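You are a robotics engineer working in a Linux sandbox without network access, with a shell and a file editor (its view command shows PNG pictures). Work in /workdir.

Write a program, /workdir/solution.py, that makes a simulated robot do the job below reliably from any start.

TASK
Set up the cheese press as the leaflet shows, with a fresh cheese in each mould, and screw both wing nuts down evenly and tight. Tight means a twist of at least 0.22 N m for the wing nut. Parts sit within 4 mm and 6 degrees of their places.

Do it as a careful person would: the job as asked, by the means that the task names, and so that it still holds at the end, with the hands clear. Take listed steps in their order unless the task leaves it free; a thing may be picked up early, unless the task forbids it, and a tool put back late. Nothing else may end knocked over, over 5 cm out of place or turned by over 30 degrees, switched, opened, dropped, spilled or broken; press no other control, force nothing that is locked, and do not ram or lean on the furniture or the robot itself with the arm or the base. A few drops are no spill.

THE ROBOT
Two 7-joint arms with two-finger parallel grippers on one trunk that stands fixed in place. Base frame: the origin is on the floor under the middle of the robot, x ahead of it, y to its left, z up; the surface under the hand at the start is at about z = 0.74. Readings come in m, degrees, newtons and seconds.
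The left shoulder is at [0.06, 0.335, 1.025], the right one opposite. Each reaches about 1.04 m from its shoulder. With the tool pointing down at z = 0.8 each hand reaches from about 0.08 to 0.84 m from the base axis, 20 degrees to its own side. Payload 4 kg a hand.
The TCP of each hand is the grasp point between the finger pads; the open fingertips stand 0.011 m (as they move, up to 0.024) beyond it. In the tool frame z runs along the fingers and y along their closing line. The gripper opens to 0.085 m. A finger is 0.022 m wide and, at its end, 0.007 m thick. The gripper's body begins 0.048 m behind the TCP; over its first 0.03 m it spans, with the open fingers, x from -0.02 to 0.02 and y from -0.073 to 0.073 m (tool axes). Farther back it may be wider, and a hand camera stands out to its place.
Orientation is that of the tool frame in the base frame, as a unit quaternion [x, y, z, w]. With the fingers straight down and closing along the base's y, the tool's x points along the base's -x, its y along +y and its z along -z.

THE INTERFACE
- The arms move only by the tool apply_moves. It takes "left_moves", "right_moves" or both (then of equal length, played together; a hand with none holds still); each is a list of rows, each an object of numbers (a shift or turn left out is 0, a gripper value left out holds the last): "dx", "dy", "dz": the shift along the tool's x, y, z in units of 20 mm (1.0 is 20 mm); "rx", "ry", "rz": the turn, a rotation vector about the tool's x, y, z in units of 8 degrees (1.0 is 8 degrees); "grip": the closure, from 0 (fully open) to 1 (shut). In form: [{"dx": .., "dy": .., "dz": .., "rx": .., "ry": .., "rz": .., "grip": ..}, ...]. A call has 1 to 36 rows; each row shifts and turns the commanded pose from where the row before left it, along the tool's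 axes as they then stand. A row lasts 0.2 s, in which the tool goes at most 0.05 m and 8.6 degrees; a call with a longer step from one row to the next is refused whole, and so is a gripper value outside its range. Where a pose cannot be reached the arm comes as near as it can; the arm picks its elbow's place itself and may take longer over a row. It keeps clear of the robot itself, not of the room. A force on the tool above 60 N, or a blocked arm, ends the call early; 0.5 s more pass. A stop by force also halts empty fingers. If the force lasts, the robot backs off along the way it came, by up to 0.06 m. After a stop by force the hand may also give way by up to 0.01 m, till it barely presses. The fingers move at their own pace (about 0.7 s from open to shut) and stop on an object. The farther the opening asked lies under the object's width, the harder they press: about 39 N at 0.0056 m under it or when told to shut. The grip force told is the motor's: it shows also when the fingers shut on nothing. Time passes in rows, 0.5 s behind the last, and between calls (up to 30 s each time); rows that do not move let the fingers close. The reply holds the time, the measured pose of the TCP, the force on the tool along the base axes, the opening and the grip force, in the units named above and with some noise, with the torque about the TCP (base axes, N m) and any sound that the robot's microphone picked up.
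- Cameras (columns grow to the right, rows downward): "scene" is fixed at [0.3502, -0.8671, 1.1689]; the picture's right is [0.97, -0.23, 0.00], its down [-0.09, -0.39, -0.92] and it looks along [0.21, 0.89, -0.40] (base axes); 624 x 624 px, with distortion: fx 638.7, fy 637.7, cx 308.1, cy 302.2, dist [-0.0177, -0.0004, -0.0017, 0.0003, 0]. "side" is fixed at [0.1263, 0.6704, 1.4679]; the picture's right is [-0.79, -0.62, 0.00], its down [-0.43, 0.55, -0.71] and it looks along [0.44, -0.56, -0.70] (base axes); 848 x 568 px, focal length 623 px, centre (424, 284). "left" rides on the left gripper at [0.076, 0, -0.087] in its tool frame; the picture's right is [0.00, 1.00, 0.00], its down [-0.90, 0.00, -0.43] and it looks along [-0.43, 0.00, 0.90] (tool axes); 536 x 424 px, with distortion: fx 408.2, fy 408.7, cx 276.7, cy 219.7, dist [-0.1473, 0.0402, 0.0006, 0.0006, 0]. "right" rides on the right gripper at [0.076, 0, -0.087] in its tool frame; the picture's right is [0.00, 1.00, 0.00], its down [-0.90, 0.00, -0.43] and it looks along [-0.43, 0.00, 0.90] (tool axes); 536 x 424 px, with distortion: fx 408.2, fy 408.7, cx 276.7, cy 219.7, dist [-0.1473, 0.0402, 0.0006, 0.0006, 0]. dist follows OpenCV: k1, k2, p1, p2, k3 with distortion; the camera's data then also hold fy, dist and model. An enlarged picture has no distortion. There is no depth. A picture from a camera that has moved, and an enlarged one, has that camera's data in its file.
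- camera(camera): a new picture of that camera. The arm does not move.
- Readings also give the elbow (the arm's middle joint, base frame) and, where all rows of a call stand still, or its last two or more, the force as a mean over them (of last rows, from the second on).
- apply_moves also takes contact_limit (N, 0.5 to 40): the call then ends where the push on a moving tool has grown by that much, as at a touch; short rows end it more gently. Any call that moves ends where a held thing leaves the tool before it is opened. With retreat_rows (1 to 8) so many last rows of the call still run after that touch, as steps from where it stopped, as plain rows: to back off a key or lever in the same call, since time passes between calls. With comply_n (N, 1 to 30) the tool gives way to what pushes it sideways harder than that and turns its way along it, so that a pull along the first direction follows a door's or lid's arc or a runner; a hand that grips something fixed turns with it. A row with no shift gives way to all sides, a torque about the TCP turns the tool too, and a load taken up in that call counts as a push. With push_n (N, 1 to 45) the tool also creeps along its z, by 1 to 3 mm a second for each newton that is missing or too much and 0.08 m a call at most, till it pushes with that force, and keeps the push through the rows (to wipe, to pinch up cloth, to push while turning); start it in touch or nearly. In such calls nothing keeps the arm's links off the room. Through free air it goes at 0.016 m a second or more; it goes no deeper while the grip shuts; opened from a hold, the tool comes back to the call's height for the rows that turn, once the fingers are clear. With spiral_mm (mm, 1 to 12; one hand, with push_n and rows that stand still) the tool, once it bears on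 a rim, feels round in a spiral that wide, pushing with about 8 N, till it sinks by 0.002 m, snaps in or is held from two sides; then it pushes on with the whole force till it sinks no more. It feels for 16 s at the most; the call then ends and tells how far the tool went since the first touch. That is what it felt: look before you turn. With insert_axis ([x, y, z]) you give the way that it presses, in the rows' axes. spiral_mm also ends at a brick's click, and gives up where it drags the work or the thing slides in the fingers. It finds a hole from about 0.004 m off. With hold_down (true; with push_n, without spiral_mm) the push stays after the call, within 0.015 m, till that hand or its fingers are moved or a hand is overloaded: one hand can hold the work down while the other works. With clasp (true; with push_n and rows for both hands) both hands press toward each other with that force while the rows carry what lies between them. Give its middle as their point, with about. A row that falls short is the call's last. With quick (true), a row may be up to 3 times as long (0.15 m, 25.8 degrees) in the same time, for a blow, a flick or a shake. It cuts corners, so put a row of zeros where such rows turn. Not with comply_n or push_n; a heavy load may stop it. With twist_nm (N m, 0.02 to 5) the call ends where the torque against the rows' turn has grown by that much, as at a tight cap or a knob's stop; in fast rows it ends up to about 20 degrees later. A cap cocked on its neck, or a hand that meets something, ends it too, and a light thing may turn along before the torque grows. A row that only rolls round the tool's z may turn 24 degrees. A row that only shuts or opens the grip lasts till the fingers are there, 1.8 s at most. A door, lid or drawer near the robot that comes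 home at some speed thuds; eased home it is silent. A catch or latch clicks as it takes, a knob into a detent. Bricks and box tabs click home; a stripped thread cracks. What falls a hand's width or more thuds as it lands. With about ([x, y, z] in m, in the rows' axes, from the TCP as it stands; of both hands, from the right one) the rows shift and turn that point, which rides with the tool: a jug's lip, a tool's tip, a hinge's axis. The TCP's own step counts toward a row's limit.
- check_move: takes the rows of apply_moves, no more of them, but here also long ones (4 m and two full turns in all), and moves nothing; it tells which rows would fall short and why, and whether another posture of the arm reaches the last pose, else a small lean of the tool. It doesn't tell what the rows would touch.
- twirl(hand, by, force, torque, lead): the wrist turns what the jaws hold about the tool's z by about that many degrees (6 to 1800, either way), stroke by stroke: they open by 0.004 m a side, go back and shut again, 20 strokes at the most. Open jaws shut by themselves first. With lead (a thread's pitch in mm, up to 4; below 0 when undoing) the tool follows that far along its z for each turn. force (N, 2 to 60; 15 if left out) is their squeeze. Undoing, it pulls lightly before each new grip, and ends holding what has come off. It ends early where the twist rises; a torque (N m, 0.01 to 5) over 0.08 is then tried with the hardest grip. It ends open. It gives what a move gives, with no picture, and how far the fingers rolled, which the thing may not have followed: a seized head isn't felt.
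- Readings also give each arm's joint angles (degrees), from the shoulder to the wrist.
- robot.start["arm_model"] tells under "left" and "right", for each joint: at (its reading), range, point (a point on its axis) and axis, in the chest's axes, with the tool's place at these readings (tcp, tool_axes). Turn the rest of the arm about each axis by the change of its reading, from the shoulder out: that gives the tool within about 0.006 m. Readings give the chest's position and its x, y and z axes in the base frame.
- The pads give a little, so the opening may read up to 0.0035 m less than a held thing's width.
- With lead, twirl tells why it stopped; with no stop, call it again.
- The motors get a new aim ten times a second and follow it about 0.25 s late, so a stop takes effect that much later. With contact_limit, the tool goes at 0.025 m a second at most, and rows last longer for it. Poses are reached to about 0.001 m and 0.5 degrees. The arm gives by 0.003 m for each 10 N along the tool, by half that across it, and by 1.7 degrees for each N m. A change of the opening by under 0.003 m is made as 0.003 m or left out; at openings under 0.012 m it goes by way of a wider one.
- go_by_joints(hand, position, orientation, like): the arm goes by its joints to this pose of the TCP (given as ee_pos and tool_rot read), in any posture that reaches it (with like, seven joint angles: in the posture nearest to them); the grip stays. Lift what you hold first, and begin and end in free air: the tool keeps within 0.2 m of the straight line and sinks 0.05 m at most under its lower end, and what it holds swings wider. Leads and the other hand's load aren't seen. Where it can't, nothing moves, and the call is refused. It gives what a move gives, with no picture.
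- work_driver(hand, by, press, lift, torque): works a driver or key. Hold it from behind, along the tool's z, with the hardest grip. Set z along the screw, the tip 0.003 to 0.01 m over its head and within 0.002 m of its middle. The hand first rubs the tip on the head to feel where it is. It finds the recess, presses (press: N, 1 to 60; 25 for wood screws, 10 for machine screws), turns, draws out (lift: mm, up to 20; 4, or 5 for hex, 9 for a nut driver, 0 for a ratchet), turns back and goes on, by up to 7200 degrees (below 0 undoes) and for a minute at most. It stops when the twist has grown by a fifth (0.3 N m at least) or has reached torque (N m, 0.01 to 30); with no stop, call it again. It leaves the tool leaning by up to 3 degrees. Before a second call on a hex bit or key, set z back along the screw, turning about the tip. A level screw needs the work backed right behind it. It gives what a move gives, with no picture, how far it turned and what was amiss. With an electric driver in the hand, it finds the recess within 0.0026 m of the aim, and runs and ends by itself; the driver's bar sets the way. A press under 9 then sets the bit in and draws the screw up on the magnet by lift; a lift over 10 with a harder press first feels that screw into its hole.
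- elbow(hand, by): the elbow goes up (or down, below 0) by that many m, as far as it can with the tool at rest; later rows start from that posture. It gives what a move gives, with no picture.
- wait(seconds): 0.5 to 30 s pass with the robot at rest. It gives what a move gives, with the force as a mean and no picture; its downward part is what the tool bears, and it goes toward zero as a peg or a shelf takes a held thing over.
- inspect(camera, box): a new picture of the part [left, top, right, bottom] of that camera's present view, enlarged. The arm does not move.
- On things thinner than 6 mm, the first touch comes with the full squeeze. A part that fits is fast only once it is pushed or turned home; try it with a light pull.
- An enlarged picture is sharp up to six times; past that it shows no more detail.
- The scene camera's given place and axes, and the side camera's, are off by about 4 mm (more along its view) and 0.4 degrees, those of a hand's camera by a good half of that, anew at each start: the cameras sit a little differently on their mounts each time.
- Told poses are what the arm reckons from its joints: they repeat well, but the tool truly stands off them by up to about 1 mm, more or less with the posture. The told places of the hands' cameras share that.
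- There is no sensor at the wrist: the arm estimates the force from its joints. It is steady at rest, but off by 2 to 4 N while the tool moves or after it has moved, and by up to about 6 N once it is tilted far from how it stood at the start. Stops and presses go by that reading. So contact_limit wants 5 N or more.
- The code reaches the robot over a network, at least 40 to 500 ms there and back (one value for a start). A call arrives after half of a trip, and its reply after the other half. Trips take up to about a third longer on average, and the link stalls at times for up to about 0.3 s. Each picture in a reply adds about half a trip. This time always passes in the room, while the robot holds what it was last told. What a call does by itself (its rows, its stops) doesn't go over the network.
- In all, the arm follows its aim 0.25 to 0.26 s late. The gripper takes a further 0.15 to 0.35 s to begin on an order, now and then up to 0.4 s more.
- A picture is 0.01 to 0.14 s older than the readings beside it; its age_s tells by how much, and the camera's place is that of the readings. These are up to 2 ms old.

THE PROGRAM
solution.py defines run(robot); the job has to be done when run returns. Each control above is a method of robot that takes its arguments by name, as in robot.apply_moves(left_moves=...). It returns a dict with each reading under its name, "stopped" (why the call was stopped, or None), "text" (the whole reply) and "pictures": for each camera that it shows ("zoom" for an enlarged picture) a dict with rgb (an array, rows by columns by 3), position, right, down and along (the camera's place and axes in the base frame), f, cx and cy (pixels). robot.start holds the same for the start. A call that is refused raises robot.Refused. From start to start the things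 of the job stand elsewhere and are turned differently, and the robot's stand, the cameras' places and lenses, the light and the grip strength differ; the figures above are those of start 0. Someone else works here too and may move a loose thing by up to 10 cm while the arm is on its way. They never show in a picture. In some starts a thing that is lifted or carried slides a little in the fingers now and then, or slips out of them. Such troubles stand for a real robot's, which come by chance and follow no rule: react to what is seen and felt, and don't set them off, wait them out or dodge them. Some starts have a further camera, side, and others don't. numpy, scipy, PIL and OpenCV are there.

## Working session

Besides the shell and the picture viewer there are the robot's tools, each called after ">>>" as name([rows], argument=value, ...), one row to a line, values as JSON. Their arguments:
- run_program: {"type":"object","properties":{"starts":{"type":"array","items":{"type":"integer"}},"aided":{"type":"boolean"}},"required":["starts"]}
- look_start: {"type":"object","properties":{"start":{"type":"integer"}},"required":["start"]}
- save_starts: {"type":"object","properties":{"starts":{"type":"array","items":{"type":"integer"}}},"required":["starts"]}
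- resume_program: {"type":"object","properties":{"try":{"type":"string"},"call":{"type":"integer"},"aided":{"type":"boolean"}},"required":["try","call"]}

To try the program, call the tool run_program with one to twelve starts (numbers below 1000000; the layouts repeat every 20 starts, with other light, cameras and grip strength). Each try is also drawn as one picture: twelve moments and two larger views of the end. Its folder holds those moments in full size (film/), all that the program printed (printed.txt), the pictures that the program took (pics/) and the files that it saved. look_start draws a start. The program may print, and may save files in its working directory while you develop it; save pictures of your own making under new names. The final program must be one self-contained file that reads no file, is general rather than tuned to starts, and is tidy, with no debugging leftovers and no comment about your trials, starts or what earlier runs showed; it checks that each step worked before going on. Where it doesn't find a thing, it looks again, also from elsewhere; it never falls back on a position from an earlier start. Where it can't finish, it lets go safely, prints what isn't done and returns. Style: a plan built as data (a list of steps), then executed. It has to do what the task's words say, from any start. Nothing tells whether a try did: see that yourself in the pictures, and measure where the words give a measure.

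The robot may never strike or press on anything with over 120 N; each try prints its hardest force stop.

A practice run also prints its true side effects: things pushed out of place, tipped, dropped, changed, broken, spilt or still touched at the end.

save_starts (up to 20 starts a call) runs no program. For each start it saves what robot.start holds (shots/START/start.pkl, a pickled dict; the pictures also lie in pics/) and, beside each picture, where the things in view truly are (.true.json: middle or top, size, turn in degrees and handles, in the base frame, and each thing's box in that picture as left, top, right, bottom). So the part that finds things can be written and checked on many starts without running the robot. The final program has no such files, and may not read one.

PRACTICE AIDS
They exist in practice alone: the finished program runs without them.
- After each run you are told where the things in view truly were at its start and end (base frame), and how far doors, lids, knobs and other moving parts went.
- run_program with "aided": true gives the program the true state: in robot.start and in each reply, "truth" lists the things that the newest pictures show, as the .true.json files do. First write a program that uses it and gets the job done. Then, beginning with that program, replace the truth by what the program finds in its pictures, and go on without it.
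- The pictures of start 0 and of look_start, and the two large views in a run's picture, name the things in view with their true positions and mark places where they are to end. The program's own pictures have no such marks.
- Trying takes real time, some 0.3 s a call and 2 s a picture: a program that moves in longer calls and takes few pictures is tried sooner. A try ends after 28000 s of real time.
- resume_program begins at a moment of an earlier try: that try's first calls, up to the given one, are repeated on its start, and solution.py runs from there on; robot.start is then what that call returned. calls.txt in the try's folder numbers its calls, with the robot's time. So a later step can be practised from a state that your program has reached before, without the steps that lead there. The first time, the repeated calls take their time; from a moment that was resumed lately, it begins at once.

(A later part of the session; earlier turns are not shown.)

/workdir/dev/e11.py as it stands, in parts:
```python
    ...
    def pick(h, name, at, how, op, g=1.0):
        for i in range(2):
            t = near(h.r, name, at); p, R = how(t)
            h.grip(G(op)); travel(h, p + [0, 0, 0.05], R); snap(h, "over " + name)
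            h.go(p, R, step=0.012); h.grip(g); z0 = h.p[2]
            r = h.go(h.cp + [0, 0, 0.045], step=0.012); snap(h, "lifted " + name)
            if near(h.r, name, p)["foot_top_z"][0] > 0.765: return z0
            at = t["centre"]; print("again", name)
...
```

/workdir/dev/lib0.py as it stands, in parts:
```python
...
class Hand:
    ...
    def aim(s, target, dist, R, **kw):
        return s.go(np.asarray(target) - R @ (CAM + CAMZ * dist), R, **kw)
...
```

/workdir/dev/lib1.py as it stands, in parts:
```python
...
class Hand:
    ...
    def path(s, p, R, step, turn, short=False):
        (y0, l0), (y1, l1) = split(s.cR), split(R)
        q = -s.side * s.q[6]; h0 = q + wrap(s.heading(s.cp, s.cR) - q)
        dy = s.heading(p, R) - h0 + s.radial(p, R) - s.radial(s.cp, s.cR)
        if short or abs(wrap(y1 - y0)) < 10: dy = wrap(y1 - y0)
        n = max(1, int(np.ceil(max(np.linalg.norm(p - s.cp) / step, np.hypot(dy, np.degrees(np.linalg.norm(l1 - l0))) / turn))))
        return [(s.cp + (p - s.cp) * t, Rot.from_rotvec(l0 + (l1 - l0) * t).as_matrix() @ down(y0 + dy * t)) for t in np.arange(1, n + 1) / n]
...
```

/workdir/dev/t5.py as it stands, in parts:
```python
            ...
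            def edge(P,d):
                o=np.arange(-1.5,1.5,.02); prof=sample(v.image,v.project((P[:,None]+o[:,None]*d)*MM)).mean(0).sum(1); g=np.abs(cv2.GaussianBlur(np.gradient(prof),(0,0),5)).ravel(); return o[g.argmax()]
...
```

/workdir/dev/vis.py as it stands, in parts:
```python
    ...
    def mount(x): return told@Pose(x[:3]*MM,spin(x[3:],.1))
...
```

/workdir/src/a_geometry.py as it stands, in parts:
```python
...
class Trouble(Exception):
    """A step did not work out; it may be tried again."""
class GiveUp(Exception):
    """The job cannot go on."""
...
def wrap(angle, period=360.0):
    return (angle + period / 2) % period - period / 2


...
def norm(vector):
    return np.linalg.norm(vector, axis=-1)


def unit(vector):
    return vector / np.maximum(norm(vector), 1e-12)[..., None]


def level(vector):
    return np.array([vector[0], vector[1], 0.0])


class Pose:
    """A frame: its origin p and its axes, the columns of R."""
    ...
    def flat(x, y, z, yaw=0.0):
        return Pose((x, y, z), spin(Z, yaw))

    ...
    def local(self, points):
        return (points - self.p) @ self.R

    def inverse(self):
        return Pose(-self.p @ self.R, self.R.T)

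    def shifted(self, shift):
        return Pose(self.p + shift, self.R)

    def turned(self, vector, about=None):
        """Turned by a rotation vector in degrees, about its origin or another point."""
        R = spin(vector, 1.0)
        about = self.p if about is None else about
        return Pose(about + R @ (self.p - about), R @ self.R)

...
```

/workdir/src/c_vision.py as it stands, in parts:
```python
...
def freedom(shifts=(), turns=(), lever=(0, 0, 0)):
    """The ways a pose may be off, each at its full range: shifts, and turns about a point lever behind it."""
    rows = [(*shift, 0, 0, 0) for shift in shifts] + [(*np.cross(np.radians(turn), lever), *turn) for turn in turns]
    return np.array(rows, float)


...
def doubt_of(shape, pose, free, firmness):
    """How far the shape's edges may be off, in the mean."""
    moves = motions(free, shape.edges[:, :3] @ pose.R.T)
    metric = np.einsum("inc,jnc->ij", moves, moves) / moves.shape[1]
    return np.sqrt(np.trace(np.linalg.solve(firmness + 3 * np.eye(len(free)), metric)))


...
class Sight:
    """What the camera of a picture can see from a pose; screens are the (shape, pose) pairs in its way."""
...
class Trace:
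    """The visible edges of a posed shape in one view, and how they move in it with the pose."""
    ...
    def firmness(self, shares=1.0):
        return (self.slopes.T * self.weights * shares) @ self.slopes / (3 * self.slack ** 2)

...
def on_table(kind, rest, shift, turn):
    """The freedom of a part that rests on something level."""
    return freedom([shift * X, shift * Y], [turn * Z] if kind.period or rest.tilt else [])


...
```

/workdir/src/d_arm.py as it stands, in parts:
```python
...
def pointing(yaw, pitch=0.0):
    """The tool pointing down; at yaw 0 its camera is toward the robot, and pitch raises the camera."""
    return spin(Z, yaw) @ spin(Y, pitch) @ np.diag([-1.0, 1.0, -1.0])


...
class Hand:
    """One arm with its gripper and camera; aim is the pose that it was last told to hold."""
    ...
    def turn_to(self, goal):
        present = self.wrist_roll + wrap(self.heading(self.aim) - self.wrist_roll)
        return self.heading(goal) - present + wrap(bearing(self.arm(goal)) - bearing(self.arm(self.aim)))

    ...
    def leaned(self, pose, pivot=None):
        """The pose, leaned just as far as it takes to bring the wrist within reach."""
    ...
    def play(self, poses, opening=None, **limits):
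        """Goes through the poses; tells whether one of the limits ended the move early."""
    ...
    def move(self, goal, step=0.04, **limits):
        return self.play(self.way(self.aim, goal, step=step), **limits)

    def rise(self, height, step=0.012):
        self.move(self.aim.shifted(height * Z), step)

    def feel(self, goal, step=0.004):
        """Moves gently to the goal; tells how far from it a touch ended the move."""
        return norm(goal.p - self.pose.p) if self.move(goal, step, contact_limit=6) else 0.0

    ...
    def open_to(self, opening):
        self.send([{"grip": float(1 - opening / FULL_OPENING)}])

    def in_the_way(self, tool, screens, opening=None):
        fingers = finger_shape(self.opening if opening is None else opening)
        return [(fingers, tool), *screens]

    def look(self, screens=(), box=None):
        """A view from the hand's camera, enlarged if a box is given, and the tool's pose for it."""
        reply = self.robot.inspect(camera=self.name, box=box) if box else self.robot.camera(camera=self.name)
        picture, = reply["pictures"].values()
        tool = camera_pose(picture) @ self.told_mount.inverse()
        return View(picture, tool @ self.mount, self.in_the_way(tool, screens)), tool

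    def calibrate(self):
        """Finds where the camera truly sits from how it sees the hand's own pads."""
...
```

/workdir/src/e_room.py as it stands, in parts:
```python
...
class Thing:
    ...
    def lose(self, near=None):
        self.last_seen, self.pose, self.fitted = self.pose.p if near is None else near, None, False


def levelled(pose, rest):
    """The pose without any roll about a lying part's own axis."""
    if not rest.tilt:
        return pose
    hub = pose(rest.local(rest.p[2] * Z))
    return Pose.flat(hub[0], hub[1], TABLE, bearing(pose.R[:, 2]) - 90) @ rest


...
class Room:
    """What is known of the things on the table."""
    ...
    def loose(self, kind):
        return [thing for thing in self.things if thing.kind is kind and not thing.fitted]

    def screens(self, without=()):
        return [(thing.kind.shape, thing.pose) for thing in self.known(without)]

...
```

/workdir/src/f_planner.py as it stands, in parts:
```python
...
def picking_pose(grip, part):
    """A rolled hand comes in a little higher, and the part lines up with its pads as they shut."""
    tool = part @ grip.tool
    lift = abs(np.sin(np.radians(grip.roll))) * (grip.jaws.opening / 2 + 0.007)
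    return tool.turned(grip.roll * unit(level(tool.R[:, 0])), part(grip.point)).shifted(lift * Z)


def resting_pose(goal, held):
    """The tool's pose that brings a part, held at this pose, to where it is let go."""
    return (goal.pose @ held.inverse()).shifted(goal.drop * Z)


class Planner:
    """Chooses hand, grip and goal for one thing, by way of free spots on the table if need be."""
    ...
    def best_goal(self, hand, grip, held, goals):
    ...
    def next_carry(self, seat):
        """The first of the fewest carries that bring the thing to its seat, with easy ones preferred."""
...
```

```bash
cd /workdir && cat > src/g_pilot.py <<'EOF'


# ---------------------------------------------------------------------- getting about and looking

OVER_PARTS, OVER_PRESS = TABLE + 0.058, TABLE + ROD_TOP + 0.007
STRAIGHT_DOWN = 25.5
SURVEY = (0.40, 0.14), (0.68, 0.14), (0.68, 0.42), (0.40, 0.42)
SIDESTEPS = sorted(itertools.product((0, 0.02, 0.045, -0.025), (0, -0.03, 0.03, -0.07, 0.07)), key=norm)
CONVINCING = 0.3


class Missing(Trouble):
    """A thing is not where it was last seen."""

    def __init__(self, thing):
        super().__init__(f"the {thing.kind.name} is not where it was")
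        self.thing = thing


class Pilot:
    """Takes the hands round the room without touching anything, and keeps the room up to date."""

    def __init__(self, robot):
        self.hands = Hand(robot, "left", 1), Hand(robot, "right", -1)
        self.room = Room()

    def legs(self, hand, goal):
        """Up, across and down, at the lowest height at which the way across is clear."""
        obstacles, turn = self.room.obstacles(), hand.turn_to(goal)
        spare = min(0.02, (norm(level(goal.p - hand.aim.p)) + 0.003 * abs(turn)) / 5)
        for height in np.arange(max(hand.aim.p[2], goal.p[2]), 1.25, 0.012):
            start, end = (pose.shifted((height - pose.p[2]) * Z) for pose in (hand.aim, goal))
            across = hand.way(start, end, turn)
            if all(hand.clearance(pose, obstacles, TABLE + 0.01) > spare for pose in [start, *across]):
                return [leg for leg, rise in ((hand.way(hand.aim, start, step=0.025), start.p - hand.aim.p), (across, Z),
                                              (hand.way(end, goal, step=0.025), end.p - goal.p)) if rise[2] > 0]
        raise Trouble(f"there is no clear way for the {hand.name} hand")

    def go(self, hand, goal, opening=None):
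        hand.play([pose for leg in self.legs(hand, goal) for pose in leg + leg[-1:]], opening)

    def park(self, hand):
        if not hand.parked:
            self.go(hand, Pose((0.38, 0.44 * hand.side, 1.06), pointing(180)))
            hand.parked = True

    def travel(self, hand, goal, opening=None):
        """Goes to a pose with the other hand out of the way."""
        for other in self.hands:
            if other is not hand:
                self.park(other)
        self.go(hand, goal, opening)

    def vantage(self, hand, work, things, floor, opening=None):
        """A clear pose near the place of work from which the camera tells best where the things are."""
        obstacles, ahead = self.room.obstacles(), unit(level(-work.R[:, 0]))
        best = np.inf, None
        for back, aside in SIDESTEPS:
            tool = work.shifted(aside * np.cross(Z, ahead) - back * ahead)
            cost = 0.006 * np.hypot(back, aside)
            if cost > best[0] - 0.0006:
                break
            while (spare := hand.clearance(hand.leaned(tool), obstacles, floor, opening)) < 0.002 and tool.p[2] < 1.2:
                tool = tool.shifted(np.clip(0.0025 - spare, 0.002, 0.02) * Z)
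            tool = hand.leaned(tool)
            sight = Sight(hand.lens, tool @ hand.mount, hand.in_the_way(tool, opening))
            for thing in things:
                free = on_table(thing.kind, thing.rest, 0.005, 3)
                trace = Trace(sight, thing.kind.shape, thing.pose, free, self.room.screens(thing))
                seen = trace.weights.sum() / thing.kind.shape.edges[:, 6].sum()
                cost += (3 * doubt_of(thing.kind.shape, thing.pose, free, trace.firmness())
                         + 0.005 * norm(sight.camera.p - thing.pose.p) + 0.003 * max(0, 0.5 - seen)) / len(things)
            best = min(best, (cost, tool), key=lambda option: option[0])
        return best[1]

    def locate(self, view, thing, shift=0.005, turn=3):
        """Corrects a thing's pose from a view."""
        free = on_table(thing.kind, thing.rest, shift, turn)
        if thing.rest.tilt:
            free = np.vstack([free, freedom(turns=[20 * thing.pose.R[:, 2]])])
        found = fit([view], thing.kind.shape, thing.pose, free, self.room.screens(thing))
        if found.quality < CONVINCING or found.doubt > 0.001:
            raise Missing(thing)
        self.room.place(thing, levelled(found.pose, thing.rest))

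    def check_hold(self, hand, view, tool):
        """Corrects from a view how the part sits in the fingers, where it may have slid or swung."""
        thing, grip, held = hand.load
        pose, pinch = tool @ held, tool(grip.tool.local(grip.point))
        fits = []
        for shift, swing, twist in ((0.002, 1.5, 1.0), (0.008, 12, 3)):
            turns = [swing * tool.R[:, 1]]
            if thing.kind.period:
                turns.append((20 if thing.kind is NUT else 3 * twist if thing.kind is BOARD else twist / 2) * pose.R[:, 2])
            free = freedom([shift * tool.R[:, 0], shift / 2 * tool.R[:, 2], 0.0006 * tool.R[:, 1]], turns, pose.p - pinch)
            fits.append(fit([view.past_load()], thing.kind.shape, pose, free, self.room.screens(thing)))
        found = fits[1] if fits[1].quality > 1.08 * fits[0].quality else fits[0]
        if found.quality < CONVINCING:
            raise Trouble(f"the {thing.kind.name} is not made out between the fingers")
        hand.load = hand.load._replace(pose=tool.inverse() @ found.pose)
        view.screens = hand.in_the_way(tool)

    def look_down(self, hand, x, y, height):
        """A view from straight above a place."""
        tool = Pose(R=pointing(180, STRAIGHT_DOWN))
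        self.travel(hand, tool.shifted((x, y, height) - tool(hand.mount.p)), None if hand.load else FULL_OPENING)
        return hand.look()[0]

    def survey(self, wanted, shift=(0, 0)):
        views = [self.look_down(hand, x + shift[0], (y + shift[1]) * hand.side, 1.19)
                 for hand in self.hands for x, y in SURVEY]
        self.room.take_stock(views, wanted)

    def search(self, wanted):
        """Looks for things that are not known: first round where they were, then all over, from new places."""
        for thing in wanted:
            if thing.last_seen is not None and not thing.pose:
                x, y = thing.last_seen[:2].clip((0.3, -0.5), (0.68, 0.5))
                hand = min(self.hands, key=lambda hand: (bool(hand.load), -hand.side * y))
                y = hand.side * max(hand.side * y, -0.15)
                views = [self.look_down(hand, x + dx, y + dy, 1.17) for dx, dy in ((-0.04, 0.04), (0.02, -0.04))]
                self.room.take_stock(views, [thing], thing.last_seen[:2] - 0.2, thing.last_seen[:2] + 0.2)
        for shift in (0, 0), (-0.06, 0.07), (0.03, -0.08):
            wanted = [thing for thing in wanted if not thing.pose]
            if wanted:
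                self.survey(wanted, shift)
        return [thing for thing in wanted if not thing.pose]

    def find_press(self):
        """Finds the base again, and with it all that stands on it."""
        room, before = self.room, self.room.base.pose
        seats = {part: before.inverse() @ part.pose for part in room.press}
        room.base.last_seen = before.p
        for part in seats:
            part.pose = None
        missing = self.search([room.base])
        now = before if missing else likest(BASE, room.base.pose, before)
        for part, seat in seats.items():
            part.pose = now @ seat
        if missing:
            raise GiveUp("the press is nowhere to be seen")
EOF
cat > src/h_job.py <<'EOF'


# -------------------------------------------------------------------------------------- the job

# Where a part belongs: at which place in the frame of which part, and by which parts it is aimed.
Seat = namedtuple("Seat", "kind support at guides entry drop swing")

HOVER = 0.008
FORK, FORK_DEPTH, FORK_PLAY, FORK_LEAD = 0.022, 0.008, 35.8, 12.0
WRIST_SWEEP = 135


class Job:
    """The steps of the job. Each can be taken up again after a Trouble, from the state that it left."""

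    def __init__(self, robot):
        self.pilot = Pilot(robot)
        self.room, self.hands = self.pilot.room, self.pilot.hands
        self.failures, self.misses = [], 0
        self.wound = {}

    def take_stock(self):
        for hand in self.hands:
            hand.move(hand.aim.shifted(max(0, 1.09 - hand.aim.p[2]) * Z))
            hand.calibrate()
        missing = self.pilot.search([thing for thing in self.room.things if not thing.pose])
        missing = [thing.kind.name for thing in missing if thing.kind is not LEAFLET]
        if missing:
            raise GiveUp("nowhere to be seen: " + ", ".join(missing))
        self.room.found_press()

    # ---- picking up

    def choose(self, seat):
        """The next carry toward the seat, for the part of its kind that gets there most easily."""
        parts = self.room.loose(seat.kind)
        if self.pilot.search([thing for thing in parts if not thing.pose]) == parts:
            raise GiveUp(f"a {seat.kind.name} is nowhere to be seen")
        carries = [Planner(self.room, self.hands, thing, self.failures).next_carry(self.goal_of(seat))
                   for thing in parts if thing.pose]
        if not any(carries):
            raise GiveUp(f"no hand can get at the {seat.kind.name}")
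        return min(filter(None, carries), key=lambda carry: carry.cost)

    def pick_up(self, carry):
        """Takes the part, unless a close look shows it too far off for the grip that was planned."""
        hand, thing, grip = carry.hand, carry.thing, carry.grip
        planned = thing.pose
        near = picking_pose(grip, carry.pick) @ Pose(-APPROACH * Z)
        self.pilot.travel(hand, self.pilot.vantage(hand, near, [thing], OVER_PARTS, grip.jaws.opening), grip.jaws.opening)
        self.pilot.locate(hand.look()[0], thing, 0.007, 10)
        part = thing.pose @ planned.inverse() @ carry.pick
        if norm(part.p - carry.pick.p) > 0.005 or abs(wrap(part.yaw - carry.pick.yaw)) > 8:
            return False
        tool = picking_pose(grip, part)
        near = tool @ Pose(-APPROACH * Z)
        over = near.shifted(max(0, hand.aim.p[2] - near.p[2]) * Z)
        self.failures.append(tool)
        if hand.play(hand.path(over, near, tool, step=0.005), contact_limit=8):
            raise Trouble(f"the fingers met something on their way to the {thing.kind.name}")
        hand.open_to(grip.jaws.squeeze)
        if abs(hand.opening - grip.jaws.width + 0.001) > 0.004 or hand.opening < grip.jaws.width / 3:
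            width = hand.opening / MM
            hand.open_to(grip.jaws.opening)
            raise Trouble(f"the fingers shut to {width:.1f} mm on the {thing.kind.name}")
        self.failures.pop()
        offset = hand.pose.local(tool.p) * (1, 0, 1)
        hand.load = Load(thing, grip, grip.tool.inverse().shifted(offset))
        thing.lose()
        hand.rise(0.035)
        return True

    # ---- putting down

    def goal_of(self, seat):
        support = self.room.part(*seat.support)
        pose = Pose.flat(*support.pose(seat.at), support.pose.yaw)
        return Goal(pose, UPRIGHT, seat.entry, seat.drop, seat.swing, True)

    def line_up(self, hand, goal, seat):
        """Looks at the part and its seat together, from afar and then from close by; gives the corrected goal."""
        turn = self.goal_of(seat).pose.inverse() @ goal.pose
        hover = resting_pose(goal, hand.load.pose).shifted((goal.entry + HOVER) * Z)
        guides = [self.room.nearest(kind, hover.p) for kind in seat.guides]
        floors = [OVER_PRESS] if goal.pose.p[2] + goal.drop + goal.entry < OVER_PRESS - 0.04 and not self.misses else []
        for floor in floors + [TABLE]:
            hover = resting_pose(goal, hand.load.pose).shifted((goal.entry + HOVER) * Z)
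            self.pilot.travel(hand, self.pilot.vantage(hand, hover, guides, floor))
            view, tool = hand.look()
            self.pilot.check_hold(hand, view, tool)
            for guide in guides:
                self.pilot.locate(view, guide)
            goal = goal._replace(pose=self.goal_of(seat).pose @ turn)
        return goal

    def lower(self, hand, goal):
        """Feels the part down into place, and sees on the way that it has not caught on an edge."""
        name, held = hand.load.thing.kind.name, hand.load.pose
        rest = resting_pose(goal, held)
        hand.play(hand.path(rest.shifted(max(hand.aim.p[2] - rest.p[2], goal.entry + HOVER) * Z),
                            rest.shifted((goal.entry + HOVER) * Z), step=0.015))
        for height in [goal.entry - 0.007] * (goal.entry > 0.015) + [0.0]:
            hand.feel(rest.shifted((height - 0.0006) * Z))
            if goal.swing:
                steps = np.linspace(0, -goal.swing, 17)[1:]
                hand.play([hand.aim.turned(step * Z, goal.pose.p) for step in steps], push_n=4)
            view, tool = hand.look()
            self.pilot.check_hold(hand, view, tool)
            skin = hand.load.thing.kind.shape.skin
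            above = ((tool @ hand.load.pose)(skin) - goal.pose(skin))[:, 2] - goal.drop - height
            if above.max() > (0.0015 if goal.swing else 0.0025):
                raise Trouble(f"the {name} stays {above.max() / MM:.1f} mm above its place")

    def let_go(self, hand, rest):
        thing, grip, held = hand.load
        thing.pose, thing.rest, hand.load = hand.pose @ held, rest, None
        hand.open_to(grip.jaws.release)
        hand.rise(0.03)
        return thing

    def set_down(self, hand, goal):
        """Puts the held part on the table."""
        self.pilot.travel(hand, resting_pose(goal, hand.load.pose).shifted((OVER_PARTS - TABLE) * Z))
        self.pilot.check_hold(hand, *hand.look())
        self.lower(hand, goal._replace(entry=0.012))
        thing = self.let_go(hand, goal.rest)
        thing.pose = levelled(Pose.flat(*thing.pose.p[:2], TABLE, thing.pose.yaw) if not goal.rest.tilt else thing.pose, goal.rest)

    def set_aside(self, hand):
        thing, grip, held = hand.load
        planner = Planner(self.room, self.hands, thing, self.failures)
        for poses, rest in itertools.product(range(40), dict.fromkeys((UPRIGHT, thing.rest if thing.rest.tilt else UPRIGHT))):
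            pass

    def seat_part(self, hand, goal, seat):
        goal = self.line_up(hand, goal, seat)
        self.misses += 1
        self.lower(hand, goal)
        thing = self.let_go(hand, UPRIGHT)
        thing.pose = likest(seat.kind, Pose.flat(*thing.pose.p[:2], goal.pose.p[2], thing.pose.yaw), self.room.base.pose)
        self.confirm(hand, thing, seat)

    def confirm(self, hand, thing, seat):
        """Sees that the part which was let go sits in its place."""
        self.pilot.travel(hand, self.pilot.vantage(hand, hand.aim, [thing], TABLE))
        view, _ = hand.look()
        free = np.vstack([on_table(thing.kind, UPRIGHT, 0.004, 8), freedom([0.005 * Z], [4 * X, 4 * Y])])
        found = fit([view], thing.kind.shape, thing.pose, free, self.room.screens(thing))
        if found.quality < CONVINCING:
            raise Missing(thing)
        place = self.goal_of(seat).pose
        off = found.pose.p - place.p
        if norm(off[:2]) > 0.004 or off[2] > 0.003 or found.pose.tilt > 4:
            thing.pose = Pose.flat(*found.pose.p, found.pose.yaw)
            raise Trouble(f"the {thing.kind.name} lies {norm(off) / MM:.1f} mm off its place")
        self.pilot.locate(view, thing)
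        self.room.press.append(thing)
        thing.fitted = True

    def fit_part(self, seat):
        """Brings a part to its seat, by way of the table if it has to be turned or change hands."""
        for _ in range(10):
            hand = next((hand for hand in self.hands if hand.load), None)
            if hand:
                thing, grip, held = hand.load
                _, goal = Planner(self.room, self.hands, thing, []).best_goal(hand, grip, held, [self.goal_of(seat)])
                if not goal or self.misses >= 4:
                    self.set_aside(hand)
                    continue
            else:
                carry = self.choose(seat)
                hand, goal, self.misses = carry.hand, carry.goal, 0
                if not self.pick_up(carry):
                    continue
            if goal.fine:
                return self.seat_part(hand, goal, seat)
            self.set_down(hand, goal)
        raise Trouble(f"the {seat.kind.name} does not get nearer to its place")
EOF
```

```text
(no output)
```

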